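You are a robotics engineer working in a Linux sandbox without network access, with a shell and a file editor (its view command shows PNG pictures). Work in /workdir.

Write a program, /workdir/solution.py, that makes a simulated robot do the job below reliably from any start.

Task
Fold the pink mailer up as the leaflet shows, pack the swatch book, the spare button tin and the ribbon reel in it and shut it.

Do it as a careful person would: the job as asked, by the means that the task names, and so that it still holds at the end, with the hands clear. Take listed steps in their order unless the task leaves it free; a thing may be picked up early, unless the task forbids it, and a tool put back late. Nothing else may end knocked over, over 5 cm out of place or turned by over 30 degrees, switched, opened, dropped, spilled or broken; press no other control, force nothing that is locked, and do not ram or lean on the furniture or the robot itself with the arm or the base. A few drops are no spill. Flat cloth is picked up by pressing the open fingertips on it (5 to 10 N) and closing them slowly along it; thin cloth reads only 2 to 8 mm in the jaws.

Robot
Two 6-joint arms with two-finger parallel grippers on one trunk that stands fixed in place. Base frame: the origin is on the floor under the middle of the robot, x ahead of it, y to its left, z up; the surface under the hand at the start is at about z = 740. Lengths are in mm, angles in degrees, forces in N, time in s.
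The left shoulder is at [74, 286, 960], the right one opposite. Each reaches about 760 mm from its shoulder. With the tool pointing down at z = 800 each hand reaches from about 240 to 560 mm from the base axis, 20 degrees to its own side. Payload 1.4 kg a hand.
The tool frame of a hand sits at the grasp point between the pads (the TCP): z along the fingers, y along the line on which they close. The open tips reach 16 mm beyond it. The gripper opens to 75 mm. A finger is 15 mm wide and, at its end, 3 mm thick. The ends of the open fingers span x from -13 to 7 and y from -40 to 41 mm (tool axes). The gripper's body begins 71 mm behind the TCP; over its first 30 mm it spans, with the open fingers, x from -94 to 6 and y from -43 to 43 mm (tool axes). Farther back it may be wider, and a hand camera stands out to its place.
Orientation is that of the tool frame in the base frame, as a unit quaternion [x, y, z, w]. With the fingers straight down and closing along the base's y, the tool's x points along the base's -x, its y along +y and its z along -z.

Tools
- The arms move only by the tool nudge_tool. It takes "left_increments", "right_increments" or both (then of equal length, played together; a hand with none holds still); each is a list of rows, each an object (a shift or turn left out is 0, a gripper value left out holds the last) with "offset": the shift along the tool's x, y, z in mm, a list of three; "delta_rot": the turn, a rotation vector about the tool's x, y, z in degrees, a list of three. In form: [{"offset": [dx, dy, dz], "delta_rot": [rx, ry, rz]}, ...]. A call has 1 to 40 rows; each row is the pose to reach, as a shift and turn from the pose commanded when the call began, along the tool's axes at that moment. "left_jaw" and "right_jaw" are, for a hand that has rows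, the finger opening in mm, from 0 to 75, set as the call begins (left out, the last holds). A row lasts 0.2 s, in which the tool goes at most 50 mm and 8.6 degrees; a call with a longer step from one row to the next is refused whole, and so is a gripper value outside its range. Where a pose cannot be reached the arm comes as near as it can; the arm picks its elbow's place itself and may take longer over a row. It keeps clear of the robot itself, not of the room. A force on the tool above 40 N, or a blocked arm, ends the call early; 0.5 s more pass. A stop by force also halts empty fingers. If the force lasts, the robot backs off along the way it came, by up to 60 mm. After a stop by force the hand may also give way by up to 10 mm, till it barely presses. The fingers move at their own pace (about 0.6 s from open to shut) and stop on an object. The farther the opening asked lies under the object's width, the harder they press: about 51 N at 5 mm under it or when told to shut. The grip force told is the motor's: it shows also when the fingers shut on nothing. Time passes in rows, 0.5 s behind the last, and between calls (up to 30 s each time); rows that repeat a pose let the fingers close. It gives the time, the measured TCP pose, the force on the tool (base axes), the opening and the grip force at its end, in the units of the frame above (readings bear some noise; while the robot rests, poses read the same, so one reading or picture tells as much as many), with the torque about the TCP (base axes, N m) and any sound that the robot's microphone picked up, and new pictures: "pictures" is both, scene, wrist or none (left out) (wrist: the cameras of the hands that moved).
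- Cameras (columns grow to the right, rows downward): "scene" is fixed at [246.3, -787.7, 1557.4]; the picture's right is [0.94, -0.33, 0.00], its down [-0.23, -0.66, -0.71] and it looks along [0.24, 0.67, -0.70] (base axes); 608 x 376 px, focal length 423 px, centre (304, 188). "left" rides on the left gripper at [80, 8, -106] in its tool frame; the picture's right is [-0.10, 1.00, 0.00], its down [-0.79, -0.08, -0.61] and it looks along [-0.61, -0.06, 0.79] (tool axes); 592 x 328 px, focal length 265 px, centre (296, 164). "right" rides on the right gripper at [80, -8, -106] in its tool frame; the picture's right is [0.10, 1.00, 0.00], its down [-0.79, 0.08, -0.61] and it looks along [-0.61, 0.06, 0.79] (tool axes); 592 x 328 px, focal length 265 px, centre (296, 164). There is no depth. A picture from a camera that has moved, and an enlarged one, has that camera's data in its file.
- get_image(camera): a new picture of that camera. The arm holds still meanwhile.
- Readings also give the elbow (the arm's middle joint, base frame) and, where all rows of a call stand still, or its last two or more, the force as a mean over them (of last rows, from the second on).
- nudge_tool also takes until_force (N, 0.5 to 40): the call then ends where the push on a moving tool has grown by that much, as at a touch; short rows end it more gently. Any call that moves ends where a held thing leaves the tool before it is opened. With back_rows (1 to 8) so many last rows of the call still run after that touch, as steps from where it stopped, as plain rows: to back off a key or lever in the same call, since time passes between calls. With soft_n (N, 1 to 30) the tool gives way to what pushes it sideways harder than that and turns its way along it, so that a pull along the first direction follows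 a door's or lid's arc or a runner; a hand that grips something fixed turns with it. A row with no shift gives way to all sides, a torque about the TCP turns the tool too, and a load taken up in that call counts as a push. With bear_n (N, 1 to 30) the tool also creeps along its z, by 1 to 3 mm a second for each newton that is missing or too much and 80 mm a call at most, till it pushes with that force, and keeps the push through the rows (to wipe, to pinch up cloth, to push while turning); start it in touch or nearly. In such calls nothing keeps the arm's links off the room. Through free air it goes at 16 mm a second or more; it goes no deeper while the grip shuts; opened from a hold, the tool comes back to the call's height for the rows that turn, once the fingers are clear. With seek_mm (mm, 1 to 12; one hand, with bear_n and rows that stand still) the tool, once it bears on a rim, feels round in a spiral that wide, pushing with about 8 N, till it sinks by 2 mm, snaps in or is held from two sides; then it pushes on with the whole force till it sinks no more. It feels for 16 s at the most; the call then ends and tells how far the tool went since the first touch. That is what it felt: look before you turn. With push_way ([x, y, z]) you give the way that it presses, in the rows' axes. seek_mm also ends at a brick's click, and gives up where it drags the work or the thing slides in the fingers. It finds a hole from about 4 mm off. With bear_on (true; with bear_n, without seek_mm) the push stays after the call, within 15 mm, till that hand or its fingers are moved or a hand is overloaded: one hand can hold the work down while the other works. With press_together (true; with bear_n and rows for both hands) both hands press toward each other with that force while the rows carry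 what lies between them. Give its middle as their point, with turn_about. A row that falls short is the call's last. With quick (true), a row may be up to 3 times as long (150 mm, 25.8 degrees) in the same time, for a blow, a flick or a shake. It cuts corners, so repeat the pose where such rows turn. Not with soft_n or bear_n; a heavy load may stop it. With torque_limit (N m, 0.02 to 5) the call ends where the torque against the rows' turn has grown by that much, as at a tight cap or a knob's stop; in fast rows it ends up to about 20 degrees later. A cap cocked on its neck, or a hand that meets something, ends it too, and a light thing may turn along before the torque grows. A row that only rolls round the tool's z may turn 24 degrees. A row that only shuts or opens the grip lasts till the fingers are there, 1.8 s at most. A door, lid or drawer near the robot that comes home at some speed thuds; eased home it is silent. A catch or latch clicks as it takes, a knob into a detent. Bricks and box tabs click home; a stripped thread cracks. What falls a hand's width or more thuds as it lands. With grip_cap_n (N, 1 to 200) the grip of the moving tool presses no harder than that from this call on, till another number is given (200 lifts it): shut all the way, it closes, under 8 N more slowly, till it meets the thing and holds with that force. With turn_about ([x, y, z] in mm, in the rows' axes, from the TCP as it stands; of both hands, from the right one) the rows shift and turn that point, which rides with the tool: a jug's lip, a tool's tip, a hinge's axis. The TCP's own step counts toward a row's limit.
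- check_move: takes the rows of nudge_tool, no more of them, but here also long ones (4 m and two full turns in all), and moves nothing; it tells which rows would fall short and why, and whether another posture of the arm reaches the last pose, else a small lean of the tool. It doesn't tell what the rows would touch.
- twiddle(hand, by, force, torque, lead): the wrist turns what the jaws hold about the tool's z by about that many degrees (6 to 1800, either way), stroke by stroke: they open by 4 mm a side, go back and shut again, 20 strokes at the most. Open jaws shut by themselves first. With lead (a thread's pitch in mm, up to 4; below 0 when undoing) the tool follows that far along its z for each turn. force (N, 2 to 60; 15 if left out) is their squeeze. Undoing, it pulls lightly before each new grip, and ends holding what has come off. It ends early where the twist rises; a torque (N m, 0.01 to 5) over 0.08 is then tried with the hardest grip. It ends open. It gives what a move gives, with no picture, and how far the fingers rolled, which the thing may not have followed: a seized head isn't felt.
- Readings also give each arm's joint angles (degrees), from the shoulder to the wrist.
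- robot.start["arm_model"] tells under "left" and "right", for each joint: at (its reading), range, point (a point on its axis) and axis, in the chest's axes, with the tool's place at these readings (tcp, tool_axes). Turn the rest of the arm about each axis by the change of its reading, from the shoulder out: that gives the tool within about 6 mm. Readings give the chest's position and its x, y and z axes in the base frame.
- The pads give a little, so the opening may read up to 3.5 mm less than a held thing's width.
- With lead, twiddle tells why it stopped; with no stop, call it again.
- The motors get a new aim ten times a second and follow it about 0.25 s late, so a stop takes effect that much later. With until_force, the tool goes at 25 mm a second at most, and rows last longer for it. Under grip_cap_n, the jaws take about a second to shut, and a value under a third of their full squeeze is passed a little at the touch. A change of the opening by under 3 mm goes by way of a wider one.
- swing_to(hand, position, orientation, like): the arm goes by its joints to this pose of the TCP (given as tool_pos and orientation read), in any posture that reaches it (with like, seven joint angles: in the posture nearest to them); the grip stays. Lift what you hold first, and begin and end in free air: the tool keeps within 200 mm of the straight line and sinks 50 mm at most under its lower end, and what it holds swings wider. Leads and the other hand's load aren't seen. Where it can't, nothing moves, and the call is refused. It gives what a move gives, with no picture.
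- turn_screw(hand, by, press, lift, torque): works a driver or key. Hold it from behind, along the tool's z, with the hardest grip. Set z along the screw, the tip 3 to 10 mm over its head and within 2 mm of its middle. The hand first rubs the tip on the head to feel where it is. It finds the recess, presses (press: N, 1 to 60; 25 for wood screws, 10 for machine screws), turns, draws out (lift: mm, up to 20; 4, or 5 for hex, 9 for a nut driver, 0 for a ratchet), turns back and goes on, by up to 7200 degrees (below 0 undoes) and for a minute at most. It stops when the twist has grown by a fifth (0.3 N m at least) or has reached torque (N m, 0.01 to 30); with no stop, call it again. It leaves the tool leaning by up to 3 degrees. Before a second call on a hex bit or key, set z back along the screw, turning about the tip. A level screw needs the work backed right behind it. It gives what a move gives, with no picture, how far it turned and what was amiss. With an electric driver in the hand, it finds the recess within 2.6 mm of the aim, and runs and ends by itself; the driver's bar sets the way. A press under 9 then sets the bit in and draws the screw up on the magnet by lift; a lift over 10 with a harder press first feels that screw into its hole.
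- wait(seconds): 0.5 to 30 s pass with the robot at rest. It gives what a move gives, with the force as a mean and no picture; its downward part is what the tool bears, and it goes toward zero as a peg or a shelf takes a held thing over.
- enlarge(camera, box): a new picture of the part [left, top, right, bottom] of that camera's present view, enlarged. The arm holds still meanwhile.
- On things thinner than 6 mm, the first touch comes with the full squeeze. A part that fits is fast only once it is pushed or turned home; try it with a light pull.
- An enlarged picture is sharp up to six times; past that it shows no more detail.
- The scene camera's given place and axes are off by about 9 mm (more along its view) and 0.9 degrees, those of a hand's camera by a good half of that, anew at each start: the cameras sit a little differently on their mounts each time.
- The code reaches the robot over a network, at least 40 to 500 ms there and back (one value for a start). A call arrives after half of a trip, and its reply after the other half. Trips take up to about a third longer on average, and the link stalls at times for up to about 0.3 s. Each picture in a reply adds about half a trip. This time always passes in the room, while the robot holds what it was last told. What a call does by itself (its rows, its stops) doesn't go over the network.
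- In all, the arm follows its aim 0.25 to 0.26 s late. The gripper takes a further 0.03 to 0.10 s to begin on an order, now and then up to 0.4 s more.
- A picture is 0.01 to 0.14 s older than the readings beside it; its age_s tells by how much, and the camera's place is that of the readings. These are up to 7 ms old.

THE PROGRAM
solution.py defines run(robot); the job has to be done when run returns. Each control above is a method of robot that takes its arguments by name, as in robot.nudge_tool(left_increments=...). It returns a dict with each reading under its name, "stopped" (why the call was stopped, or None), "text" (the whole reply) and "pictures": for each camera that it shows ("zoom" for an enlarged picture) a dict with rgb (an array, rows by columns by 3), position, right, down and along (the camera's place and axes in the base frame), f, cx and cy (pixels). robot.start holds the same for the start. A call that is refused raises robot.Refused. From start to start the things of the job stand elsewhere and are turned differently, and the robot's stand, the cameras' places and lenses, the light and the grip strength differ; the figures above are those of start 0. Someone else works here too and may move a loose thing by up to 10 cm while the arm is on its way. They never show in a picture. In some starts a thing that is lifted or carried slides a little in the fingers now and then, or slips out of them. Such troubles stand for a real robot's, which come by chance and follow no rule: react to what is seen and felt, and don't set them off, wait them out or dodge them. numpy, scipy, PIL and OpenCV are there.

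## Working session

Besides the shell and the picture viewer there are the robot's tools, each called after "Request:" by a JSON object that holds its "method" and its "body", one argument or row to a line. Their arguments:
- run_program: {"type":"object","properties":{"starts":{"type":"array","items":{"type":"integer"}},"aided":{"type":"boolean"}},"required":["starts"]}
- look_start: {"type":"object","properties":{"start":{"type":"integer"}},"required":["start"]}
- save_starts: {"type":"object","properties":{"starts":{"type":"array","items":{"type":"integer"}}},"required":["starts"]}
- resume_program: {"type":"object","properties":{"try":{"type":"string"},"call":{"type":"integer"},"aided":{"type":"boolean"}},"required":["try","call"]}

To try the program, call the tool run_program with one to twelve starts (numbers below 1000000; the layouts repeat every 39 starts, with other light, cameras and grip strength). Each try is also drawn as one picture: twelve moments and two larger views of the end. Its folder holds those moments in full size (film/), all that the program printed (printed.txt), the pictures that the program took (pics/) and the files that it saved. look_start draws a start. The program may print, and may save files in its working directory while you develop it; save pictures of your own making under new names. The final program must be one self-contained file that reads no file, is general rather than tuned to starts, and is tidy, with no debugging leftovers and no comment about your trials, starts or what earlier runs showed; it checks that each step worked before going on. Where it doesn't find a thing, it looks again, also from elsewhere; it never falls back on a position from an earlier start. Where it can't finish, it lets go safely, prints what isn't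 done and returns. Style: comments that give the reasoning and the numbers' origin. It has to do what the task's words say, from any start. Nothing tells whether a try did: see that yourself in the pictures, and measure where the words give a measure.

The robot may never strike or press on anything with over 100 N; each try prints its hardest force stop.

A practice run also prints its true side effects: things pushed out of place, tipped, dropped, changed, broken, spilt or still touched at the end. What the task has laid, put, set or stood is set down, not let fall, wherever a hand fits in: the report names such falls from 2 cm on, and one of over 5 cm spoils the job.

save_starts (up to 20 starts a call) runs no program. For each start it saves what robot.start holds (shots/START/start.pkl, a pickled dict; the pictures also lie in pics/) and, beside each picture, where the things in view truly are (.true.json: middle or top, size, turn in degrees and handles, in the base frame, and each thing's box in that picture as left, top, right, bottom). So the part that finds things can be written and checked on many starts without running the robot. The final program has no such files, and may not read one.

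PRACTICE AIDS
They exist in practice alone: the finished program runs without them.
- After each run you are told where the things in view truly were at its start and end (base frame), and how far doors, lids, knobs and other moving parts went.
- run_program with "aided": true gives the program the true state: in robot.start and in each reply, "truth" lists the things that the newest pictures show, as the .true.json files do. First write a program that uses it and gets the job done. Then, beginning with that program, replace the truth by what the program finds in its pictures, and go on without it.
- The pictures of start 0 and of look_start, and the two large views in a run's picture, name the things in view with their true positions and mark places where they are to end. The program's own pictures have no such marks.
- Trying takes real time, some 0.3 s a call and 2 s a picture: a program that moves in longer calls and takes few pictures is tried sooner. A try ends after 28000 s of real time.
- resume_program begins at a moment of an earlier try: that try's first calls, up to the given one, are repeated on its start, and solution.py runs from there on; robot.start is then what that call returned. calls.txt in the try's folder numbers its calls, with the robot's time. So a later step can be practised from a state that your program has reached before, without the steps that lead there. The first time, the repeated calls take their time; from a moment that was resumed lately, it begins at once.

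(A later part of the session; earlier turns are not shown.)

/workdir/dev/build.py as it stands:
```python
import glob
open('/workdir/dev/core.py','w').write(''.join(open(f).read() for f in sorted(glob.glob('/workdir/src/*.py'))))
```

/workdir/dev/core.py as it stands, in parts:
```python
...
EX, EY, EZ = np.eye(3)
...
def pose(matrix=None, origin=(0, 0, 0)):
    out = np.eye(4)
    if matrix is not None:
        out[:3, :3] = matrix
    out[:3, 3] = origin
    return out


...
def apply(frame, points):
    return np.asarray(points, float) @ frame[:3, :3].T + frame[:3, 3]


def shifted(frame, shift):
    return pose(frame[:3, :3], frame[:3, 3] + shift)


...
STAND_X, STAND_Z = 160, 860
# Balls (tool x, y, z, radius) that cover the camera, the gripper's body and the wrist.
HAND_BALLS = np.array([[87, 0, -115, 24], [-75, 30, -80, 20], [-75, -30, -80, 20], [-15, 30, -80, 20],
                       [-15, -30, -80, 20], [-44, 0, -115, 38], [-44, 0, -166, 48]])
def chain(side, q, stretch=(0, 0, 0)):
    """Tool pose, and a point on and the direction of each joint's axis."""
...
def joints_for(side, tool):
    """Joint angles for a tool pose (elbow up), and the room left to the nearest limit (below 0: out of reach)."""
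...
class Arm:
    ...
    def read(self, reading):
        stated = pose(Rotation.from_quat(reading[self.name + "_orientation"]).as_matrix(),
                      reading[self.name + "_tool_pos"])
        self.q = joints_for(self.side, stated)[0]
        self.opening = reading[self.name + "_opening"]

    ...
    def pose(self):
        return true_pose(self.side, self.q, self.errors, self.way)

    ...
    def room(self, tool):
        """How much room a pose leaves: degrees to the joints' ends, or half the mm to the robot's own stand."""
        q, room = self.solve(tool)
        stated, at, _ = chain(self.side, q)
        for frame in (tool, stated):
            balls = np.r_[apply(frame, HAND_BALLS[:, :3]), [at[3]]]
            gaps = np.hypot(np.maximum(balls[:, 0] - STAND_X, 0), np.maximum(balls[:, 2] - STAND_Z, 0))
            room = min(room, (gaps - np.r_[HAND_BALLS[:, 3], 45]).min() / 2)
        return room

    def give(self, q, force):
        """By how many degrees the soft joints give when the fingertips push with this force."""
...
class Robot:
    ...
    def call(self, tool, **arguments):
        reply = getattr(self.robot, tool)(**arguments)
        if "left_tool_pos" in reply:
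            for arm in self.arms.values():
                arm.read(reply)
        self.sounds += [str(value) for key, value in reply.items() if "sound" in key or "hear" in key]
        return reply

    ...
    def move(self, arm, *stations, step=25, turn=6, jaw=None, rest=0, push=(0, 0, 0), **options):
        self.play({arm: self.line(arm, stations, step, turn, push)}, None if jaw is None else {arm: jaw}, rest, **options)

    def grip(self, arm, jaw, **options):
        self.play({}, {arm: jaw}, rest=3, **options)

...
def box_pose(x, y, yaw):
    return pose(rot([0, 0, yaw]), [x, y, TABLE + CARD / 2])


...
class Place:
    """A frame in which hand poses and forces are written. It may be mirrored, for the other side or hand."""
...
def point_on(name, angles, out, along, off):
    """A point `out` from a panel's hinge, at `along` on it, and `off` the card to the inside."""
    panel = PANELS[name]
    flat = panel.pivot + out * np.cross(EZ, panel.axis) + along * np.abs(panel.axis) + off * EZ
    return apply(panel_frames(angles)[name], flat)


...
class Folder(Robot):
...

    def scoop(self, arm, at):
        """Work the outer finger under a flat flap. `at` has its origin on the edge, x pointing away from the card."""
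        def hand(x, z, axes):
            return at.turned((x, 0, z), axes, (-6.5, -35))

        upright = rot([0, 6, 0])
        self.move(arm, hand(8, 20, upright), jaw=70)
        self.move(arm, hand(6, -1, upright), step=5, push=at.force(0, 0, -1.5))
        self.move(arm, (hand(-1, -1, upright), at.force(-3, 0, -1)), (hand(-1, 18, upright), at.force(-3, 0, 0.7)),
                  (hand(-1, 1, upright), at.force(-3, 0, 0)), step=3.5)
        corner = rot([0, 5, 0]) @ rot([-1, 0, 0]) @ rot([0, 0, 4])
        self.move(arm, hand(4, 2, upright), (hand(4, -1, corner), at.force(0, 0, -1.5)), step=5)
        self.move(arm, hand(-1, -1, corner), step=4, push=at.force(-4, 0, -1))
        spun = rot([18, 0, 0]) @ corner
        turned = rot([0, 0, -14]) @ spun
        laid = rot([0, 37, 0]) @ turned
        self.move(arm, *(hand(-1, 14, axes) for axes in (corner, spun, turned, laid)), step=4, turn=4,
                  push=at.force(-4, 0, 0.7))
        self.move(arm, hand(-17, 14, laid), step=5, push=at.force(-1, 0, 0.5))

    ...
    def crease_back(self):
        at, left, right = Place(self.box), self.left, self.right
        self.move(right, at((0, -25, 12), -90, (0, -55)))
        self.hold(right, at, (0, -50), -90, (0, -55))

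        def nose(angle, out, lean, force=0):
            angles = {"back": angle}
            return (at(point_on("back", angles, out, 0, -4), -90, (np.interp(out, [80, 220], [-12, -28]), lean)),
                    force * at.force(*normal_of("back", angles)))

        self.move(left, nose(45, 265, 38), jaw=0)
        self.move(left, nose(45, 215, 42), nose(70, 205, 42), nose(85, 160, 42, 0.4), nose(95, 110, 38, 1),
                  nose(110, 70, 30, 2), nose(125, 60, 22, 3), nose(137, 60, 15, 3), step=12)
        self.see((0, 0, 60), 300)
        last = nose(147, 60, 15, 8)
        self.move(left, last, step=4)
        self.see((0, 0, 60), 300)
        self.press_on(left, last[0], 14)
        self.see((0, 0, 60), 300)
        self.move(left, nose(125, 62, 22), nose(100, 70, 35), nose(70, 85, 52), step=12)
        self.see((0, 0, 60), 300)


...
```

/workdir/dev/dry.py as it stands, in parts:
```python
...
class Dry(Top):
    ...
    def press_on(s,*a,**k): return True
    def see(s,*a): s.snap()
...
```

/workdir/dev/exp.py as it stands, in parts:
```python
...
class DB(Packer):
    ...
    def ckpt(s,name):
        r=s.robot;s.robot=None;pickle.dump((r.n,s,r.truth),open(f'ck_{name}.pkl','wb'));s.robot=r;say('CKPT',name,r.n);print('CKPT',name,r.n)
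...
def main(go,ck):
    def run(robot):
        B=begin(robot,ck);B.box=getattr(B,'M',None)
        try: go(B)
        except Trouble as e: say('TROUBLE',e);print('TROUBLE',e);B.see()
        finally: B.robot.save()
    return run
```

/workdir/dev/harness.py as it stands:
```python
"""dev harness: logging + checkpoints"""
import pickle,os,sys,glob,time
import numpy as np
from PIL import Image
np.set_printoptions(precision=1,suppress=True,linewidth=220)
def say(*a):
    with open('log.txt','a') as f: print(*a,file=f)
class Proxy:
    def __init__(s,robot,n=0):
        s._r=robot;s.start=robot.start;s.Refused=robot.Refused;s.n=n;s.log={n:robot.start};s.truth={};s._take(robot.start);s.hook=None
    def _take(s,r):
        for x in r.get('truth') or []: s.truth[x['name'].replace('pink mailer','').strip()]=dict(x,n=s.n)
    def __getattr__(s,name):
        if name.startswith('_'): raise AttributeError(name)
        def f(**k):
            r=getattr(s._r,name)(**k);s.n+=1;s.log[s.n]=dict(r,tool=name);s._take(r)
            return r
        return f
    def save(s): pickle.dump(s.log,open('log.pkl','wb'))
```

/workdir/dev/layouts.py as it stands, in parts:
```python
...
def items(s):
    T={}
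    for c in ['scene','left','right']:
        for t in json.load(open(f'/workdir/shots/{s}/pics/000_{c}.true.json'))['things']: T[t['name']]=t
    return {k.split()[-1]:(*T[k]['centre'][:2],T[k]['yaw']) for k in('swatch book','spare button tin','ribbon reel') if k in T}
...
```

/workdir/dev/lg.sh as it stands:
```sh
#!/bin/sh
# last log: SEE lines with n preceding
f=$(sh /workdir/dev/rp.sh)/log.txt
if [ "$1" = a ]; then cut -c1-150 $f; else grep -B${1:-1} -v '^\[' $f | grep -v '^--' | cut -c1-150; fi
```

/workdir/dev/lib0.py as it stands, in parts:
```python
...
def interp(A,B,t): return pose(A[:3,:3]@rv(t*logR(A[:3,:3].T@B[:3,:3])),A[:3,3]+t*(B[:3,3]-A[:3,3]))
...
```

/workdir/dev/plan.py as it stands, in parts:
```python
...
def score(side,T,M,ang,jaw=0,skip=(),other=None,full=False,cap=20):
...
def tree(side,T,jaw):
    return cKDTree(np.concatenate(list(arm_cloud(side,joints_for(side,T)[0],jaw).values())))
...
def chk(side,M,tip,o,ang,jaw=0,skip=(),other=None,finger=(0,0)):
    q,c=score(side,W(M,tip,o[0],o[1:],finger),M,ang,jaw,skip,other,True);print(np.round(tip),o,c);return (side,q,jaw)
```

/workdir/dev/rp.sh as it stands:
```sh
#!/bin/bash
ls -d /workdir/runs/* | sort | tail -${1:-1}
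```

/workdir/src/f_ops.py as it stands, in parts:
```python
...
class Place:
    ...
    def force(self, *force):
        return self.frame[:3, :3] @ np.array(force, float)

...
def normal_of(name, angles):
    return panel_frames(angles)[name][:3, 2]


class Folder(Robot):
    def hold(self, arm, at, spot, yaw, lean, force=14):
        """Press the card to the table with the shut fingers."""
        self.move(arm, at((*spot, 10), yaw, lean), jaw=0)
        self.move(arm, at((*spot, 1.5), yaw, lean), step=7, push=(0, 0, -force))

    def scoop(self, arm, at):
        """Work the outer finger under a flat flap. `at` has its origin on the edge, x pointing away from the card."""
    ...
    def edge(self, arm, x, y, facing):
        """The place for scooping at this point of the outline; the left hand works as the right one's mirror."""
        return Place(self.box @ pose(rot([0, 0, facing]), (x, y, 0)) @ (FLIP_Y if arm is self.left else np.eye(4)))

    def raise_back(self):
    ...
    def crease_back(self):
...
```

```bash
cd /workdir; sh dev/lg.sh a; python3 dev/show.py -s 0.6 -c 3 l
```

```text
[114]  r tip[ -1.7 -26.4   6.6] off[-1.7 -1.4 -5.4] F[ 0.3 -0.5 -0.3] Fr[ 0.3  0.4 -0.8] o0.0 
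[115]  r tip[ -3.9 -50.8   3.8] off[-3.9 -0.8 -6.2] F[ 0.1 -1.5  1.1] Fr[-0.1  0.9 -0.5] o0.0 
[116]  r tip[ -7.  -53.9  -3.2] off[-1.2 -0.3 -1.2] F[  0.2  -0.7 -12.6] Fr[-2.1 -0.4 14.6] o0.0 
[117]  l tip[ -0.6 243.9 185. ] off[-0.6 -2.8  0.5] F[-0.2  0.4  0.5] Fr[-1.7 -2.6 -0.6] o0.0 
[118]  l tip[ 0.3  5.  50.7] off[  0.4 -10.4   6.8] F[ 0.5 -0.4 -5.1] Fr[-2.9  1.3  6.5] o0.0 
   SEE 119: box [398.0, 109.0, 741.0] -14.0 0 {'Lback ear': -6, 'back': 138, 'lid': 1, 'tuck flap': 1, 'Rback ear': -6}
[120]  l tip[-0.5 -1.3 44. ] off[ 0.3 -9.5  8.2] F[  0.5  -3.1 -10.2] Fr[-0.8  3.9  9.6] o0.0 
   SEE 121: box [398.0, 109.0, 741.0] -14.0 0 {'Lback ear': -21, 'back': 144, 'lid': -3, 'Rback ear': -21}
[122]  l tip[-0.8 -3.9 42. ] off[  0.7 -12.3   6.3] F[  0.9  -1.8 -12.3] Fr[-1.9  1.3 11.6] o0.0 
[123]  l tip[-0.4 -3.1 40.6] off[  1.5 -12.    5.2] F[  1.2   0.3 -13.4] Fr[-0.   0.1 13.6] o0.0 
[124]  l tip[ 1.8  9.  35.2] off[ 4.2 -0.3  0.1] F[  0.9   0.8 -12.1] Fr[ 0.6  0.  11.1] o0.0 
   SEE 125: box [398.0, 109.0, 741.0] -14.0 0 {'Lback ear': -26, 'back': 146, 'lid': -4, 'tuck flap': -2, 'Rback ear': -26}
[126]  l tip[-0.2 88.3 78.4] off[-0.2 -1.  -0.1] F[-0.3  0.2  0.5] Fr[-1.9 -0.9  0.5] o0.0 
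   SEE 127: box [398.0, 109.0, 741.0] -14.0 0 {'Lback ear': -11, 'back': 83, 'tuck flap': -1, 'Rback ear': -11}
CKPT back 127
['119 zoom', '121 zoom', '125 zoom', '127 zoom']
```

View /workdir/dev/a.png

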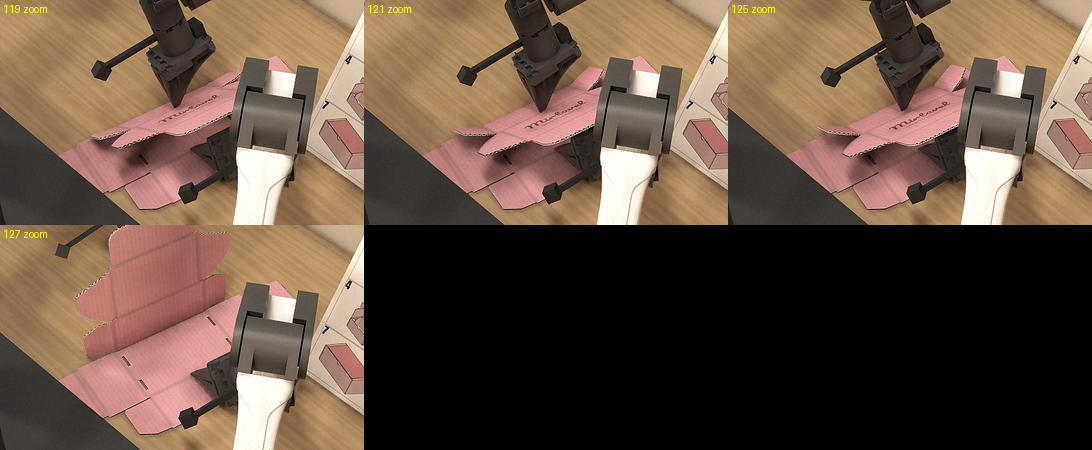

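```bash
cd /workdir/dev; cat > t1.py <<'E'
from dry import *
M=box_pose(405,125,-10);at=Place(M)
ang={'back':83,'front':147,'front ear L':-25,'front ear R':-25}
TR=at(point_on('front',ang,58,35,-4),-90,(-12,-35));ot=tree(-1,TR,0);print(score(-1,TR,M,ang,0,('front',),None,True))
for tip in ((-60,25,1.5),(-30,25,1.5),(-75,30,1.5)):
    r=[]
    for yaw in range(-180,180,15):
        for lx in (-45,-35,-25,-15,0):
            for ly in (-10,0,10,20):
                r.append((score(1,at(tip,yaw,(lx,ly)),M,ang,0,('floor',),ot),yaw,lx,ly))
    r.sort(reverse=True)
    for s,yaw,lx,ly in r[:4]: chk(1,M,tip,(yaw,lx,ly),ang,0,('floor',),ot)
E
python3 t1.py
```

```text
(array([39.6, 50. , 87.1,  7.9, 77.2, 53.6]), {})
[-60.  25.   2.] (-105, -45, 0) {'rail/back ear L': 1, 'rail/wing L': 2, 'rail/front ear L': 5, 'fin-1/front': 9}
[-60.  25.   2.] (-90, -15, -10) {'fin-1/front': 1, 'other/': 10, 'rail/wing L': 13, 'rail/lid': 13}
[-60.  25.   2.] (-90, 0, -10) {'other/': 0, 'fin-1/front': 3, 'rail/lid': 14}
[-60.  25.   2.] (-105, -15, 0) {'rail/lid': 0, 'rail/wing L': 4, 'fin-1/front': 6, 'cam/wing L': 11}
[-30.  25.   2.] (-90, 0, -10) {'other/': 0, 'fin-1/front': 3, 'rail/lid': 14}
[-30.  25.   2.] (-90, -15, -10) {'other/': 0, 'fin-1/front': 1, 'rail/lid': 13, 'fin+1/front': 29}
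[-30.  25.   2.] (-105, -15, 0) {'cam/wing L': 0, 'rail/lid': 0, 'other/': 1, 'fin-1/front': 7}
[-30.  25.   2.] (-105, -25, 0) {'rail/lid': 0, 'fin-1/front': 8, 'rail/back': 11, 'other/': 11}
[-75.  30.   2.] (-90, -15, -10) {'rail/wing L': 8, 'rail/lid': 9, 'fin-1/front': 12, 'fin-1/front ear L': 16}
[-75.  30.   2.] (-90, -25, -10) {'body/': 5, 'rail/wing L': 7, 'rail/lid': 10, 'fin-1/front': 12}
[-75.  30.   2.] (-90, 0, -10) {'other/': 3, 'rail/lid': 9, 'rail/wing L': 11, 'fin-1/front': 14}
[-75.  30.   2.] (-105, -25, -10) {'fin-1/front': 2, 'rail/wing L': 10, 'body/': 12, 'fin-1/front ear L': 13}
```

```bash
cd /workdir; cat >> src/f_ops.py <<'E'

    def raise_front(self):
        at, left, right = Place(self.box), self.left, self.right
        self.move(right, at((0, -60, 20), -90, (0, -50)), at((20, -140, 70), -90, (0, -20)))
        self.move(left, at((-20, 130, 110), -90, (-25, 45)), at((-190, 130, 130), -90, (-15, 20)),
                  at((-190, 0, 130), -90, (-10, -5)), at((-65, -10, 60), -90, (-15, -5)))
        self.hold(left, at, (-65, -10), -90, (-15, -5), 18)
        self.scoop(right, self.edge(right, 50, -129.3, -90))
        self.see((0, -50, 30))

        def arc(angle, jaw, out=56, force=0):
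            angles = {"front": angle}
            return (at(point_on("front", angles, out, 50, -1.5), -90, (0, -np.interp(angle, [10, 50], [42, 35])),
                       (0, -jaw / 2)), force * at.force(*normal_of("front", angles)))

        self.move(right, arc(20, 70, force=4), arc(35, 70, force=4), step=8)
        self.see((0, -50, 30))
        self.grip(right, 30)
        self.see((0, -50, 30))
        self.move(right, *(arc(angle, 30, force=3) for angle in range(65, 106, 10)), step=8)
        self.see((0, -50, 30))
        self.move(right, *(arc(angle, 30) for angle in range(90, 49, -10)), arc(48, 30, 95), step=12)
        self.see((0, -50, 30))

    def crease_front(self):
        at, left, right = Place(self.box), self.left, self.right
        self.move(left, at((-65, -10, 60), -90, (-15, -5)), at((-190, 0, 130), -90, (-10, -5)),
                  at((-190, 130, 130), -90, (-15, 20)), at((-20, 130, 110), -90, (-25, 45)), at((0, 68, 20), -90, (-15, 42)))
        self.move(left, at((0, 62, -1), -90, (-15, 42)), step=7, push=(0, 0, -5))

        def nose(angle, out, lean, force=0):
            angles = {"front": angle}
            return (at(point_on("front", angles, out, 0, -4), -90, (0, -lean)),
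                    force * at.force(*normal_of("front", angles)))

        self.move(right, nose(35, 90, 50), jaw=0)
        self.move(right, nose(38, 58, 55), nose(60, 56, 52, 0.3), nose(80, 54, 45, 1), nose(95, 52, 38, 2), step=8)
        self.see((0, -50, 30))
        self.move(right, nose(110, 50, 30, 3), nose(125, 48, 25, 3), nose(137, 47, 20, 3), step=8)
        self.see((0, -50, 30))
        last = nose(148, 46, 20, 11)
        self.move(right, last, step=4)
        self.see((0, -50, 30))
        self.press_on(right, last[0], 16)
        self.see((0, -50, 30))
        self.move(right, nose(125, 50, 25), nose(100, 55, 35), nose(70, 65, 45), step=12)
        self.see((0, -50, 30))
E
python3 dev/build.py; cd dev; cat > t1.py <<'E'
from dry import *
D=Dry(box_pose(399,109,-14));D.raise_back();D.angles['back']=57;D.crease_back();D.angles['back']=83;D.card=True;D.raise_front();D.angles['front']=50;D.crease_front()
E
python3 t1.py
```

```text
scoop:467 r other 9@[ 41. -94.  14.]
```

```bash
cd /workdir; cat > solution.py <<'E'
import sys
sys.path.insert(0,'/workdir/dev')
from exp import *
def go(B):
    B.raise_front();B.ckpt('f1');B.crease_front();B.ckpt('front')
run=main(go,(37,'back'))
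E
```

```text
(no output)
```

Request:
{"method": "resume_program", "body": {
  "try": "037_start16",
  "call": 127,
  "aided": true
}}

```text
start 16: the program ran to its end; ended at 285 s after 3 calls; force stops 0; side effects: none; picture: runs/038_start16/film.png
truly, at the start (base frame, mm): pink mailer middle [399.0, 109.0, 741.0], turned -14.0 degrees; swatch book middle [300.0, 452.0, 748.0], turned 52.0 degrees; pink mailer inside top [400.0, 113.0, 743.0], turned -14.0 degrees; spare button tin middle [408.0, -145.0, 748.0], turned -2.0 degrees; ribbon reel middle [335.0, -71.0, 748.0], turned -163.0 degrees; pink mailer left front ear middle [264.0, 49.0, 741.0], turned to -0.0 degrees (shut 90.0, open 0.0); pink mailer front wall middle [376.0, 19.0, 741.0], turned to 0.0 degrees (shut 90.0, open 0.0); pink mailer left back ear middle [309.0, 226.0, 741.0], turned to 0.0 degrees (shut 90.0, open 0.0); pink mailer left lid wing middle [338.0, 314.0, 741.0], turned to 0.0 degrees (shut 90.0, open 0.0); pink mailer left outer wall middle [273.0, 141.0, 741.0], turned to -0.0 degrees (shut 90.0, open 0.0); pink mailer left wall top middle [234.0, 151.0, 741.0], turned to 0.0 degrees (shut 90.0, open 0.0); pink mailer back wall middle [421.0, 200.0, 741.0], turned to -0.0 degrees (shut 90.0, open 0.0); pink mailer left inner wall middle [196.0, 161.0, 741.0], turned to 0.0 degrees (shut 90.0, open 0.0); pink mailer lid middle [444.0, 288.0, 741.0], turned to -0.0 degrees (shut 90.0, open 0.0); pink mailer right front ear middle [488.0, -8.0, 741.0], turned to -0.0 degrees (shut 90.0, open 0.0); pink mailer tuck flap middle [465.0, 373.0, 741.0], turned to -0.0 degrees (shut 90.0, open 0.0)
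truly, at the end (base frame, mm): pink mailer middle [395.0, 103.0, 741.0], turned -15.0 degrees; swatch book middle [261.0, 500.0, 748.0], turned 60.0 degrees; pink mailer inside top [396.0, 107.0, 743.0], turned -15.0 degrees; spare button tin middle [287.0, -399.0, 748.0], turned 44.0 degrees; ribbon reel middle [359.0, -421.0, 748.0], turned -163.0 degrees; pink mailer left lid wing middle [308.0, 200.0, 868.0], turned to -0.0 degrees (shut 90.0, open 0.0); pink mailer front wall middle [372.0, 13.0, 742.0], turned to 0.2 degrees (shut 90.0, open 0.0); pink mailer right front ear middle [484.0, -15.0, 742.0], turned to 0.0 degrees (shut 90.0, open 0.0); pink mailer left back ear middle [301.0, 195.0, 776.0], turned to -11.4 degrees (shut 90.0, open 0.0); pink mailer left front ear middle [261.0, 43.0, 742.0], turned to 0.0 degrees (shut 90.0, open 0.0); pink mailer left inner wall middle [193.0, 155.0, 742.0], turned to -0.0 degrees (shut 90.0, open 0.0); pink mailer left wall top middle [231.0, 145.0, 742.0], turned to 0.0 degrees (shut 90.0, open 0.0); pink mailer right outer wall middle [521.0, 70.0, 742.0], turned to 0.0 degrees (shut 90.0, open 0.0); pink mailer left outer wall middle [269.0, 135.0, 742.0], turned to 0.0 degrees (shut 90.0, open 0.0); pink mailer lid middle [413.0, 173.0, 868.0], turned to 0.4 degrees (shut 90.0, open 0.0); pink mailer back wall middle [411.0, 162.0, 778.0], turned to 82.7 degrees (shut 90.0, open 0.0)
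truly, parts that move: pink mailer left front ear turns from 90 (shut) to 0 (open) degrees: -0 at the start, -0 to -0 on the way, 0 at the end; pink mailer front wall turns from 90 (shut) to 0 (open) degrees: 0 at the start, 0 to 0.2 on the way, 0.2 at the end; pink mailer left back ear turns from 90 (shut) to 0 (open) degrees: 0 at the start, -27.9 to 0 on the way, -11.4 at the end; pink mailer left lid wing turns from 90 (shut) to 0 (open) degrees: 0 at the start, 0 to 0 on the way, -0 at the end; pink mailer left outer wall turns from 90 (shut) to 0 (open) degrees: -0 at the start, -0 to -0 on the way, 0 at the end; pink mailer left wall top turns from 90 (shut) to 0 (open) degrees: 0 at the start, 0 to 0 on the way, 0 at the end; pink mailer back wall turns from 90 (shut) to 0 (open) degrees: -0 at the start, -0 to 146.9 on the way, 82.7 at the end; pink mailer left inner wall turns from 90 (shut) to 0 (open) degrees: 0 at the start, 0 to 0 on the way, -0 at the end
TROUBLE a move ended early: ['left hand out of reach, approached as far as the arm can']
```

```bash
cd /workdir; sh dev/lg.sh 1; python3 dev/show.py -s 0.5 -c 4 l
```

```text
[129]  l tip[-190.2  101.9  130.2] off[0. 0. 0.] F[0. 0. 0.] Fr[1.5 0.4 0. ] o0.0 
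TROUBLE a move ended early: ['left hand out of reach, approached as far as the arm can']
   SEE 130: box [395.0, 103.0, 741.0] -15.0 0 {'Lback ear': -11, 'back': 83}
['130 zoom']
```

View /workdir/dev/a.png

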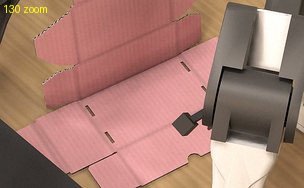

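```bash
cd /workdir; python3 - <<'E'
import pickle
L=pickle.load(open('runs/038_start16/log.pkl','rb'))
print({k:v for k,v in L[129].items() if 'hand' in k or 'joint' in k or 'tool_pos' in k})
s=open('src/f_ops.py').read()
s=s.replace('''    def scoop(self''','''    def let_up(self, arm, height=20):
        """Take the push off before moving on, or the fingers would drag the card along."""
        self.move(arm, shifted(arm.target, 8 * EZ), step=10)
        self.move(arm, shifted(arm.target, (height - 8) * EZ))

    def scoop(self''')
s=s.replace('''        self.move(right, at((0, -60, 20), -90, (0, -50)), at((20, -140, 70), -90, (0, -20)))
        self.move(left, at((-20, 130, 110), -90, (-25, 45)), at((-190, 130, 130), -90, (-15, 20)),
                  at((-190, 0, 130), -90, (-10, -5)), at((-65, -10, 60), -90, (-15, -5)))
''','''        self.let_up(right)
        self.move(right, at((20, -140, 70), -90, (0, -20)))
        self.move(left, *self.over_lid()[::-1], at((-65, -10, 60), -90, (-15, -5)))
''')
s=s.replace('''        self.move(left, at((-65, -10, 60), -90, (-15, -5)), at((-190, 0, 130), -90, (-10, -5)),
                  at((-190, 130, 130), -90, (-15, 20)), at((-20, 130, 110), -90, (-25, 45)), at((0, 68, 20), -90, (-15, 42)))
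''','''        self.let_up(left)
        self.move(left, *self.over_lid(), at((0, 70, 20), -90, (-15, 42)))
''')
s=s.replace('''    def raise_front(self):''','''    def over_lid(self):
        at = Place(self.box)
        return [at((-30, -10, 150), -90, (-20, 0)), at((0, 10, 275), -90, (-40, 5)),
                at((0, 140, 275), -90, (-40, 20)), at((0, 130, 130), -90, (-25, 38))]

    def raise_front(self):''')
s=s.replace('''        self.move(right, at((0, -25, 12), -90, (0, -55)))
''','''        self.let_up(right, 12)
''')
open('src/f_ops.py','w').write(s)
s=open('src/b_arm.py').read()
s=s.replace('''            room = min(room, (gaps - np.r_[HAND_BALLS[:, 3], 45]).min() / 2)
        return room
''','''            room = min(room, (gaps - np.r_[HAND_BALLS[:, 3], 45]).min() / 2)
        own = np.linspace([at[0] - 80 * EZ, at[1]], [at[0], at[2]], 6).reshape(-1, 3)
        return min(room, (np.linalg.norm(own - apply(stated, HAND_BALLS[0, :3]), axis=1).min() - OWN_ARM) / 2)
''')
s=s.replace('''# Balls (tool''','''OWN_ARM = 95                                # the camera stays this far from the middle of its own shoulder and upper arm
# Balls (tool''')
open('src/b_arm.py','w').write(s)
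import sys;sys.path.insert(0,'dev')
from core import *
r=L[129];T=pose(Rotation.from_quat(r['left_orientation']).as_matrix(),r['left_tool_pos']);q=joints_for(1,T)[0];_,at,_=chain(1,q)
own = np.linspace([at[0] - 80 * EZ, at[1]], [at[0], at[2]], 6).reshape(-1, 3);print(q,apply(T,HAND_BALLS[0,:3]),np.linalg.norm(own-apply(T,HAND_BALLS[0,:3]),axis=1))
E
python3 dev/build.py; cd dev; python3 t1.py
```

```text
{'left_tool_pos': [236.4, 258.6, 887.2], 'left_joint angles': [-1.1, -16.3, 0.0, 140.4, 47.2, 70.8, -14.3], 'left hand out of reach, approached as far as the arm can': "row 12 (row 12: the arm would meet the robot's body; short by 16.0 mm and 3.0 degrees)", 'right_tool_pos': [378.7, -27.4, 832.6], 'right_joint angles': [29.8, 30.6, 0.0, 104.9, 26.3, 73.9, 49.1], "left joints allow a turn about the tool's z of": [110.0, 0.0]}
[ -1.00564849 -16.28441768 140.42878788  47.18088915  70.78726024
 -14.26183696] [136.72663827 314.94214627 974.86289703] [122.91954274  60.43233978 111.03873776  81.36640148 100.30946405
 123.14460965  91.13932123 171.12679067  84.04024732 221.31389943
  79.56852684 272.49034052]
scoop:474 r other 9@[ 41. -94.  14.]
```

```bash
cd /workdir; sed -i 's/^OWN_ARM = 95 /OWN_ARM = 80 /' src/b_arm.py; python3 dev/build.py
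```

```text
(no output)
```

Request:
{"method": "resume_program", "body": {
  "try": "037_start16",
  "call": 127,
  "aided": true
}}

```text
start 16: the program ran to its end; ended at 311 s after 13 calls; force stops 0; side effects: mailer is still touched; picture: runs/039_start16/film.png
truly, at the start (base frame, mm): pink mailer middle [399.0, 109.0, 741.0], turned -14.0 degrees; swatch book middle [300.0, 452.0, 748.0], turned 52.0 degrees; pink mailer inside top [400.0, 113.0, 743.0], turned -14.0 degrees; spare button tin middle [408.0, -145.0, 748.0], turned -2.0 degrees; ribbon reel middle [335.0, -71.0, 748.0], turned -163.0 degrees; pink mailer left front ear middle [264.0, 49.0, 741.0], turned to -0.0 degrees (shut 90.0, open 0.0); pink mailer front wall middle [376.0, 19.0, 741.0], turned to 0.0 degrees (shut 90.0, open 0.0); pink mailer left back ear middle [309.0, 226.0, 741.0], turned to 0.0 degrees (shut 90.0, open 0.0); pink mailer left lid wing middle [338.0, 314.0, 741.0], turned to 0.0 degrees (shut 90.0, open 0.0); pink mailer left outer wall middle [273.0, 141.0, 741.0], turned to -0.0 degrees (shut 90.0, open 0.0); pink mailer left wall top middle [234.0, 151.0, 741.0], turned to 0.0 degrees (shut 90.0, open 0.0); pink mailer back wall middle [421.0, 200.0, 741.0], turned to -0.0 degrees (shut 90.0, open 0.0); pink mailer left inner wall middle [196.0, 161.0, 741.0], turned to 0.0 degrees (shut 90.0, open 0.0); pink mailer lid middle [444.0, 288.0, 741.0], turned to -0.0 degrees (shut 90.0, open 0.0); pink mailer right front ear middle [488.0, -8.0, 741.0], turned to -0.0 degrees (shut 90.0, open 0.0); pink mailer tuck flap middle [465.0, 373.0, 741.0], turned to -0.0 degrees (shut 90.0, open 0.0)
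truly, at the end (base frame, mm): pink mailer middle [399.0, 109.0, 741.0], turned -14.0 degrees; swatch book middle [261.0, 500.0, 748.0], turned 60.0 degrees; pink mailer inside top [400.0, 113.0, 743.0], turned -14.0 degrees; spare button tin middle [287.0, -399.0, 748.0], turned 44.0 degrees; ribbon reel middle [359.0, -421.0, 748.0], turned -163.0 degrees; pink mailer left outer wall middle [272.0, 141.0, 741.0], turned to 0.0 degrees (shut 90.0, open 0.0); pink mailer front wall middle [376.0, 19.0, 742.0], turned to 0.6 degrees (shut 90.0, open 0.0); pink mailer right front ear middle [488.0, -7.0, 742.0], turned to 0.0 degrees (shut 90.0, open 0.0); pink mailer left back ear middle [303.0, 201.0, 776.0], turned to -11.4 degrees (shut 90.0, open 0.0); pink mailer left front ear middle [265.0, 48.0, 742.0], turned to 0.0 degrees (shut 90.0, open 0.0); pink mailer left wall top middle [234.0, 150.0, 742.0], turned to -0.0 degrees (shut 90.0, open 0.0); pink mailer back wall middle [413.0, 168.0, 778.0], turned to 83.1 degrees (shut 90.0, open 0.0); pink mailer right outer wall middle [525.0, 78.0, 742.0], turned to 0.0 degrees (shut 90.0, open 0.0); pink mailer left inner wall middle [196.0, 160.0, 742.0], turned to -0.0 degrees (shut 90.0, open 0.0); pink mailer left lid wing middle [310.0, 205.0, 868.0], turned to -0.0 degrees (shut 90.0, open 0.0); pink mailer right wall top middle [564.0, 69.0, 742.0], turned to -0.0 degrees (shut 90.0, open 0.0)
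truly, parts that move: pink mailer left front ear turns from 90 (shut) to 0 (open) degrees: -0 at the start, -0 to -0 on the way, 0 at the end; pink mailer front wall turns from 90 (shut) to 0 (open) degrees: 0 at the start, 0 to 0.6 on the way, 0.6 at the end; pink mailer left back ear turns from 90 (shut) to 0 (open) degrees: 0 at the start, -11.4 to 0 on the way, -11.4 at the end; pink mailer left lid wing turns from 90 (shut) to 0 (open) degrees: 0 at the start, 0 to 0 on the way, -0 at the end; pink mailer left outer wall turns from 90 (shut) to 0 (open) degrees: -0 at the start, -0 to -0 on the way, 0 at the end; pink mailer left wall top turns from 90 (shut) to 0 (open) degrees: 0 at the start, 0 to 0 on the way, -0 at the end; pink mailer back wall turns from 90 (shut) to 0 (open) degrees: -0 at the start, -0 to 83.3 on the way, 83.1 at the end; pink mailer left inner wall turns from 90 (shut) to 0 (open) degrees: 0 at the start, 0 to 0 on the way, -0 at the end
TROUBLE a move ended early: ['right hand out of reach, approached as far as the arm can']
```

```bash
cd /workdir; sh dev/lg.sh 1; python3 dev/show.py -s 0.5 -c 4 l
```

```text
[139]  r tip[ 44.8 -63.   25.2] off[ 6.1 33.2 12.7] F[0. 0. 0.] Fr[1.  1.1 0. ] o69.9 
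TROUBLE a move ended early: ['right hand out of reach, approached as far as the arm can']
   SEE 140: box [399.0, 109.0, 741.0] -14.0 0 {'Lback ear': -11, 'back': 83, 'Rback ear': -11}
['140 zoom']
```

View /workdir/dev/a.png

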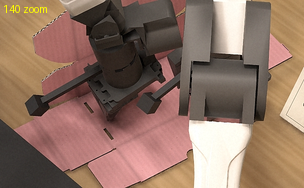

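```bash
cd /workdir; sh dev/lg.sh a; python3 - <<'E'
import pickle
L=pickle.load(open('runs/039_start16/log.pkl','rb'))
print({k:v for k,v in L[139].items() if 'hand' in k })
E
grep -n "say(f\"\[" dev/exp.py; cat dev/harness.py
```

```text
[128]  r tip[ -4.5 -51.8   4.9] off[ 1.3  1.8 -1.1] F[-0.3 -0.1 -0.4] Fr[ 0.3  0.8 -0.8] o0.0 
[129]  r tip[ -7.7 -54.9  15.3] off[-1.9 -1.3 -2.7] F[-0.2  0.3 -0.4] Fr[ 0.   1.  -1.2] o0.0 
[130]  r tip[  17.5 -140.7   67.7] off[-2.5 -0.7 -2.3] F[ 0.1 -0.   0.1] Fr[-1.2 -0.3 -1.2] o0.0 
[131]  l tip[-64.3  -9.   60.4] off[0.7 1.  0.4] F[ 0.  -0.1 -0.1] Fr[ 0.3 -0.3  0.7] o0.0 
[132]  l tip[-64.9  -9.1   9.4] off[ 0.1  0.9 -0.6] F[-0.3  0.1  0.9] Fr[-0.2  0.4  1.2] o0.0 
[133]  l tip[-70.5  -7.7   2.6] off[ 6.1 -2.2  3.8] F[  0.4   0.1 -19.4] Fr[-0.8  1.7 22. ] o0.0 
[134]  r tip[  44.4 -103.4   25.6] off[ 0.9 -0.9  2. ] F[-0.1 -0.1 -0.1] Fr[-0.5 -1.5  0. ] o69.9 
[135]  r tip[  42.2 -104.9    2.6] off[-1.3 -4.4 -0.1] F[ 0.1  0.3 -1. ] Fr[-1.8 -1.4  2.6] o69.9 
[136]  r tip[ 47.1 -74.3  11.2] off[ 3.6 19.1  6.5] F[-0.1 -0.3  0.7] Fr[-0.1  0.2 -0.2] o69.9 
[137]  r tip[ 40.9 -98.6   2.9] off[-0.1  0.4  0.8] F[ 0.2 -0.  -1. ] Fr[ 0.7 -0.   2.2] o69.9 
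[138]  r tip[ 41.2 -92.1   3.9] off[0.1 1.8 1.7] F[ 0.4  3.9 -1.5] Fr[ 0.7 -3.4  0.9] o70.3 
[139]  r tip[ 44.8 -63.   25.2] off[ 6.1 33.2 12.7] F[0. 0. 0.] Fr[1.  1.1 0. ] o69.9 
TROUBLE a move ended early: ['right hand out of reach, approached as far as the arm can']
   SEE 140: box [399.0, 109.0, 741.0] -14.0 0 {'Lback ear': -11, 'back': 83, 'Rback ear': -11}
{'right hand out of reach, approached as far as the arm can': 'row 10 (row 10: the arm would meet the other arm; short by 2.0 mm and 4.0 degrees)'}
12:                say(f"[{s.robot.n}] {getattr(s,"tag","")} {a.name[0]} tip{apply(Mi,a.tip)} off{Mi[:3,:3]@(a.tip-apply(a.target,[0,0,TIP]))} F{Mi[:3,:3]@a.force()} Fr{Mi[:3,:3]@np.array(r[a.name+'_wrist_force'])} o{a.opening}",r['stopped'] or '',*s.sounds);s.sounds.clear()
"""dev harness: logging + checkpoints"""
import pickle,os,sys,glob,time
import numpy as np
from PIL import Image
np.set_printoptions(precision=1,suppress=True,linewidth=220)
def say(*a):
    with open('log.txt','a') as f: print(*a,file=f)
class Proxy:
    def __init__(s,robot,n=0):
        s._r=robot;s.start=robot.start;s.Refused=robot.Refused;s.n=n;s.log={n:robot.start};s.truth={};s._take(robot.start);s.hook=None
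    def _take(s,r):
        for x in r.get('truth') or []: s.truth[x['name'].replace('pink mailer','').strip()]=dict(x,n=s.n)
    def __getattr__(s,name):
        if name.startswith('_'): raise AttributeError(name)
        def f(**k):
            r=getattr(s._r,name)(**k);s.n+=1;s.log[s.n]=dict(r,tool=name);s._take(r)
            return r
        return f
    def save(s): pickle.dump(s.log,open('log.pkl','wb'))
```

```bash
cd /workdir; ls runs/030_start16 runs/026_start16; for r in 027 028 030; do echo == $r; cat runs/${r}_start16/solution.py 2>/dev/null | head -50; done
```

```text
runs/026_start16:
calls.txt
ck_hold.pkl
film
film.png
log.pkl
log.txt
pics
printed.txt
solution.py

runs/030_start16:
calls.txt
ck_over.pkl
film
film.png
log.pkl
log.txt
pics
printed.txt
solution.py
== 027
import sys
sys.path.insert(0,'/workdir/dev')
from exp import *
def run(robot):
    B=begin(robot,(26,'hold'))
    try: go(B)
    finally: B.robot.save()
def go(B):
    L,R=B.left,B.right;W=B.W;F=B.F
    B.grip(R,70)
    G=B.M@pose(rot([0,0,-90]),(45,-56.5,0))
    f=lambda r,z:G[:3,:3]@[r,0,z]
    def Q(r,z,A,c):
        A=A@rot([0,0,90])@DOWN
        return G@pose(A,np.array([r,0,z])-A@[c,-35,TIP])
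    Y=lambda a:rot([0,0,a]);Ln=lambda a:rot([0,a,0]);S=lambda a:rot([-a,0,0])
    P=lambda r,z:Q(r,z,Ln(8),0)
    def spin(l,y,s,sg=1):
        A0=Ln(l)@S(sg)@Y(y*sg);A1=S(-s*sg)@A0;A2=Y(-(y+10)*sg)@A1
        return [A0,A1,A2,Ln(42-l)@A2]
    V={'spin':(-6.5,3.5,16,spin(8,4,22)),
       'spin5':(-6.5,4,12,spin(5,4,16)),
       'holo':(-6.5,3.5,14,[Ln(6)@Y(28),Ln(36)@Y(28),Y(-40)@Ln(36)@Y(28)]),
       'flush':(0,3.5,14,[Ln(4),Ln(15),Ln(30),Ln(45)]),
       'spin2':(6,3.5,16,spin(8,4,22,-1)),
       'spin12':(-6.5,2.5,16,spin(12,4,25)),
       }
    B.swing(R,P(82,100))
    for name,(c,N,h,As) in V.items():
        out=[]
        try:
            B.move(R,Q(81,20,As[0],c));B.move(R,Q(81,-1,As[0],c),step=5,push=f(0,-1.5))
            B.move(R,Q(72,-1,As[0],c),step=4,push=f(-N,-1))
            for A in As:
                B.move(R,Q(72,h,A,c),step=4,turn=4,push=f(-N,.7));p=apply(inverse(G)@R.pose,[c,-35,TIP]);out.append(p[[0,2]].round(0).tolist())
            B.move(R,Q(58,18,A,c),step=5);B.zoom(R,[6,-35,16],80)
        except Trouble as e: out.append(str(e)[:60]);R.push=np.zeros(3)
        say('RES',name,out,'tilt',B.robot.truth['']['tilt'],B.robot.truth['front wall']['now'])
        B.move(R,Q(90,20,A,c),step=10);B.move(R,P(85,30),P(60,30));B.move(R,P(60,2),step=8,push=f(0,-4));B.move(R,P(60,30),P(85,30))
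== 028
import sys
sys.path.insert(0,'/workdir/dev')
from exp import *
def run(robot):
    B=begin(robot,(26,'hold'))
    try: go(B)
    finally: B.robot.save()
def go(B):
    L,R=B.left,B.right;W=B.W;F=B.F
    B.grip(R,70)
    G=B.M@pose(rot([0,0,-90]),(45,-56.5,0))
    f=lambda r,z:G[:3,:3]@[r,0,z]
    def Q(r,z,A,c):
        A=A@rot([0,0,90])@DOWN
        return G@pose(A,np.array([r,0,z])-A@[c,-35,TIP])
    Y=lambda a:rot([0,0,a]);Ln=lambda a:rot([0,a,0]);S=lambda a:rot([-a,0,0])
    P=lambda r,z:Q(r,z,Ln(8),0)
    def spin(l,y,s,sg=1):
        A0=Ln(l)@S(sg)@Y(y*sg);A1=S(-s*sg)@A0;A2=Y(-(y+10)*sg)@A1
        return [A0,A1,A2,Ln(42-l)@A2]
    V={'a':(-6.5,4,12,spin(5,4,16)),
       'b':(-6.5,4,14,spin(5,4,22)),
       'c':(-6.5,3,12,spin(5,4,16)),
       'd':(-6.5,3,14,spin(8,6,20)),
       'e':(6,3.5,12,spin(5,4,14,-1)[:3]),
       'f':(0,3.5,12,[Ln(5),Ln(45)]),
       }
    B.swing(R,P(82,100))
    for name,(c,N,h,As) in V.items():
        out=[]
        try:
            A=Ln(6)
            B.move(R,Q(81,20,A,c));B.move(R,Q(79,-1,A,c),step=5,push=f(0,-1.5))
            B.move(R,Q(72,-1,A,c),step=4,push=f(-3,-1))
            B.move(R,Q(72,18,A,c),step=4,push=f(-3,.7));B.move(R,Q(72,1,A,c),step=3,push=f(-3,0))
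            B.move(R,Q(77,2,A,c),step=5);B.zoom(R,[6,-35,16],80);out.append(B.robot.truth['front wall']['now'])
            B.move(R,Q(77,-1,As[0],c),step=5,push=f(0,-1.5))
            B.move(R,Q(72,-1,As[0],c),step=4,push=f(-N,-1))
            for A in As:
                B.move(R,Q(72,h,A,c),step=4,turn=4,push=f(-N,.7));p=apply(inverse(G)@R.pose,[c,-35,TIP]);out.append(p[[0,2]].round(0).tolist())
            B.move(R,Q(60,18,A,c),step=5);B.zoom(R,[6,-35,16],80)
        except Trouble as e: out.append(str(e)[:60]);R.push=np.zeros(3)
        say('RES',name,out,'tilt',B.robot.truth['']['tilt'],B.robot.truth['front wall']['now'])
        B.move(R,P(90,18),step=10);B.move(R,P(85,30),P(60,30));B.move(R,P(60,2),step=8,push=f(0,-4));B.move(R,P(60,30),P(85,30))
== 030
import sys
sys.path.insert(0,'/workdir/dev')
from exp import *
def run(robot):
    B=begin(robot,(29,'under'))
    try: go(B)
    finally: B.robot.save()
def go(B):
    L,R=B.left,B.right;W=B.W;F=B.F
    H=lambda y,z:W((-30,y,z),-60,(-15,25))
    B.move(L,H(-38,20));B.trueM();B.move(L,H(38,20));B.move(L,H(38,2),step=8,push=F(0,0,-16))
    G=B.M@pose(rot([0,0,-90]),(45,-56.5,0))
    f=lambda r,z:G[:3,:3]@[r,0,z]
    def Q(r,z,A,c=0,j=0):
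        A=A@rot([0,0,90])@DOWN
        return G@pose(A,np.array([r,0,z])-A@[c,j,TIP])
    Ln=lambda a:rot([0,a,0])
    see=lambda:B.see((0,-60,30),150)
    B.move(R,Q(85,20,Ln(45),0,-35));B.move(R,Q(85,20,Ln(45)),jaw=0,rest=2)
    A=lambda t:Q(56*cosd(t)+3*sind(t),56*sind(t)-3*cosd(t),Ln(np.interp(t,[45,150],[45,10])))
    B.move(R,A(20),step=8)
    def arc(a,b):
        for t in np.linspace(a,b,int(abs(a-b)/20)+2)[1:]:
            k=3 if b>a else 0
            B.move(R,A(t),step=8,push=f(-k*sind(t),k*cosd(t)))
    cur=20
    for top in(110,135,160,178):
        B.tag=f'to{top}'
        arc(cur,top);see()
        cur=top/2-20
        B.move(R,*[A(t) for t in np.arange(top,cur-1,-10)],step=10);see()
    B.call('wait',seconds=30);see()
    arc(cur,178);B.call('wait',seconds=20);see()
    B.move(R,*[A(t) for t in np.arange(top,cur-1,-10)],step=10);see()
    B.call('wait',seconds=30);see()
    B.ckpt('over')
```

```bash
cd /workdir; grep -h RES runs/027*/log.txt runs/028*/log.txt | cut -c1-200; cat runs/029*/solution.py | tail -25; grep -v '^\[' runs/029*/log.txt | cut -c1-160; cat runs/026*/solution.py | tail -22 | head -12
```

```text
RES spin [[70.0, 12.0], [45.0, 21.0], [41.0, 27.0], [52.0, 29.0]] tilt 0 1.1
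RES spin5 [[69.0, 8.0], [70.0, 10.0], [70.0, 15.0], [70.0, 11.0]] tilt 4 1.5
RES holo [[48.0, 18.0], [53.0, 24.0], [50.0, 28.0]] tilt 0 -0.2
RES flush [[69.0, 10.0], [69.0, 12.0], [69.0, 12.0], [59.0, 20.0]] tilt 0 1.0
RES spin2 [[69.0, 14.0], [49.0, 24.0], 'the right hand cannot reach [426.   5. 774.]'] tilt 0 0.8
RES a [1.0, [69.0, 7.0], [69.0, 9.0], [69.0, 15.0], [69.0, 13.0]] tilt 4 1.9
RES b [1.3, [69.0, 11.0], [69.0, 12.0], [70.0, 16.0], [68.0, 14.0]] tilt 4 2.3
RES c [0.8, [70.0, 7.0], [70.0, 9.0], [70.0, 14.0], [70.0, 11.0]] tilt 4 1.6
RES d [0.4, [50.0, 16.0], [48.0, 18.0], [44.0, 23.0], [55.0, 25.0]] tilt 0 -0.1
RES e [0.4, [69.0, 8.0], [67.0, 14.0], [68.0, 15.0], 'the right hand cannot reach [426.  18. 776.]'] tilt 4 2.0
RES f [0.8, [70.0, 8.0], [68.0, 10.0]] tilt 4 1.3
        return [A0,A1,A2,Ln(42-l)@A2]
    see=lambda:B.see((0,-60,30),150)
    B.swing(R,P(82,100))
    c,N,h,As=(-6.5,4,14,spin(5,4,18))
    A=Ln(6)
    B.move(R,Q(81,20,A,c));B.move(R,Q(79,-1,A,c),step=5,push=f(0,-1.5))
    B.move(R,Q(72,-1,A,c),step=4,push=f(-3,-1))
    B.move(R,Q(72,18,A,c),step=4,push=f(-3,.7));B.move(R,Q(72,1,A,c),step=3,push=f(-3,0))
    B.move(R,Q(77,2,A,c),step=5)
    B.move(R,Q(77,-1,As[0],c),step=5,push=f(0,-1.5))
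    B.move(R,Q(72,-1,As[0],c),step=4,push=f(-N,-1))
    for A in As: B.move(R,Q(72,h,A,c),step=4,turn=4,push=f(-N,.7))
    B.move(R,Q(56,14,A,c),step=5,push=f(-1,.5));see()
    if B.robot.truth['front wall']['now']<1: return
    B.move(R,Q(54,8,Ln(45)),step=5,push=f(-1,.5));see()
    B.move(L,H(72,25));B.move(L,H(-38,35));B.move(L,H(-38,2),step=6,push=F(0,0,-16));see()
    A=lambda t:Q(58*cosd(t)+2*sind(t),58*sind(t)-2*cosd(t),Ln(np.interp(t,[45,150],[45,10])),0,-np.interp(t,[25,70],[35,0]))
    B.move(R,A(25),step=4,push=f(-2,3));see()
    A=lambda t:Q(58*cosd(t)-2*sind(t),58*sind(t)-2*cosd(t),Ln(np.interp(t,[45,150],[45,10])),0,-35)
    def arc(a,b):
        for t in np.linspace(a,b,int(abs(a-b)/15)+2)[1:]:
            k=3 if b>a else 0
            B.move(R,A(t),step=8,push=f(-k*sind(t),k*cosd(t)))
    arc(25,80);see();arc(80,25);see()
    B.ckpt('under')
   SEE 81: box [399.0, 110.0, 746.0] -14.0 5 {'front': 2, 'Louter': 1, 'back': 5}
   SEE 83: box [399.0, 110.0, 747.0] -14.0 6 {'front': 2, 'Louter': 1, 'back': 6, 'Router': 1}
   SEE 87: box [396.0, 113.0, 741.0] -12.0 0 {'front': 15, 'Lback ear': 1}
   SEE 89: box [396.0, 113.0, 741.0] -12.0 0 {'front': 23, 'Lback ear': 1}
   SEE 94: box [396.0, 113.0, 741.0] -12.0 0 {'front': 69, 'Lback ear': 1}
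   SEE 99: box [396.0, 113.0, 741.0] -12.0 0 {'front': 33, 'Lback ear': 1}
CKPT under 99
    B.grip(L,0);B.grip(R,30)
    H=lambda y,z:W((0,y,z),-60,(-15,25))
    B.swing(L,H(72,80))
    B.move(L,H(72,8));B.move(L,H(72,2),step=8,push=F(0,0,-16))
    G=B.M@pose(rot([0,0,-90]),(45,-56.5,0))
    f=lambda r,z:G[:3,:3]@[r,0,z]
    def P(r,z,l=6,roll=3,yaw=4,c=-6.5):
        A=rot([0,l,0])@rot([-roll,0,0])@rot([0,0,yaw+90])@DOWN if yaw is not None else None
        return G@pose(A,np.array([r,0,z])-A@[c,-15,TIP])
    def Q(r,z,A,c):
        A=A@rot([0,0,90])@DOWN
        return G@pose(A,np.array([r,0,z])-A@[c,-15,TIP])
```

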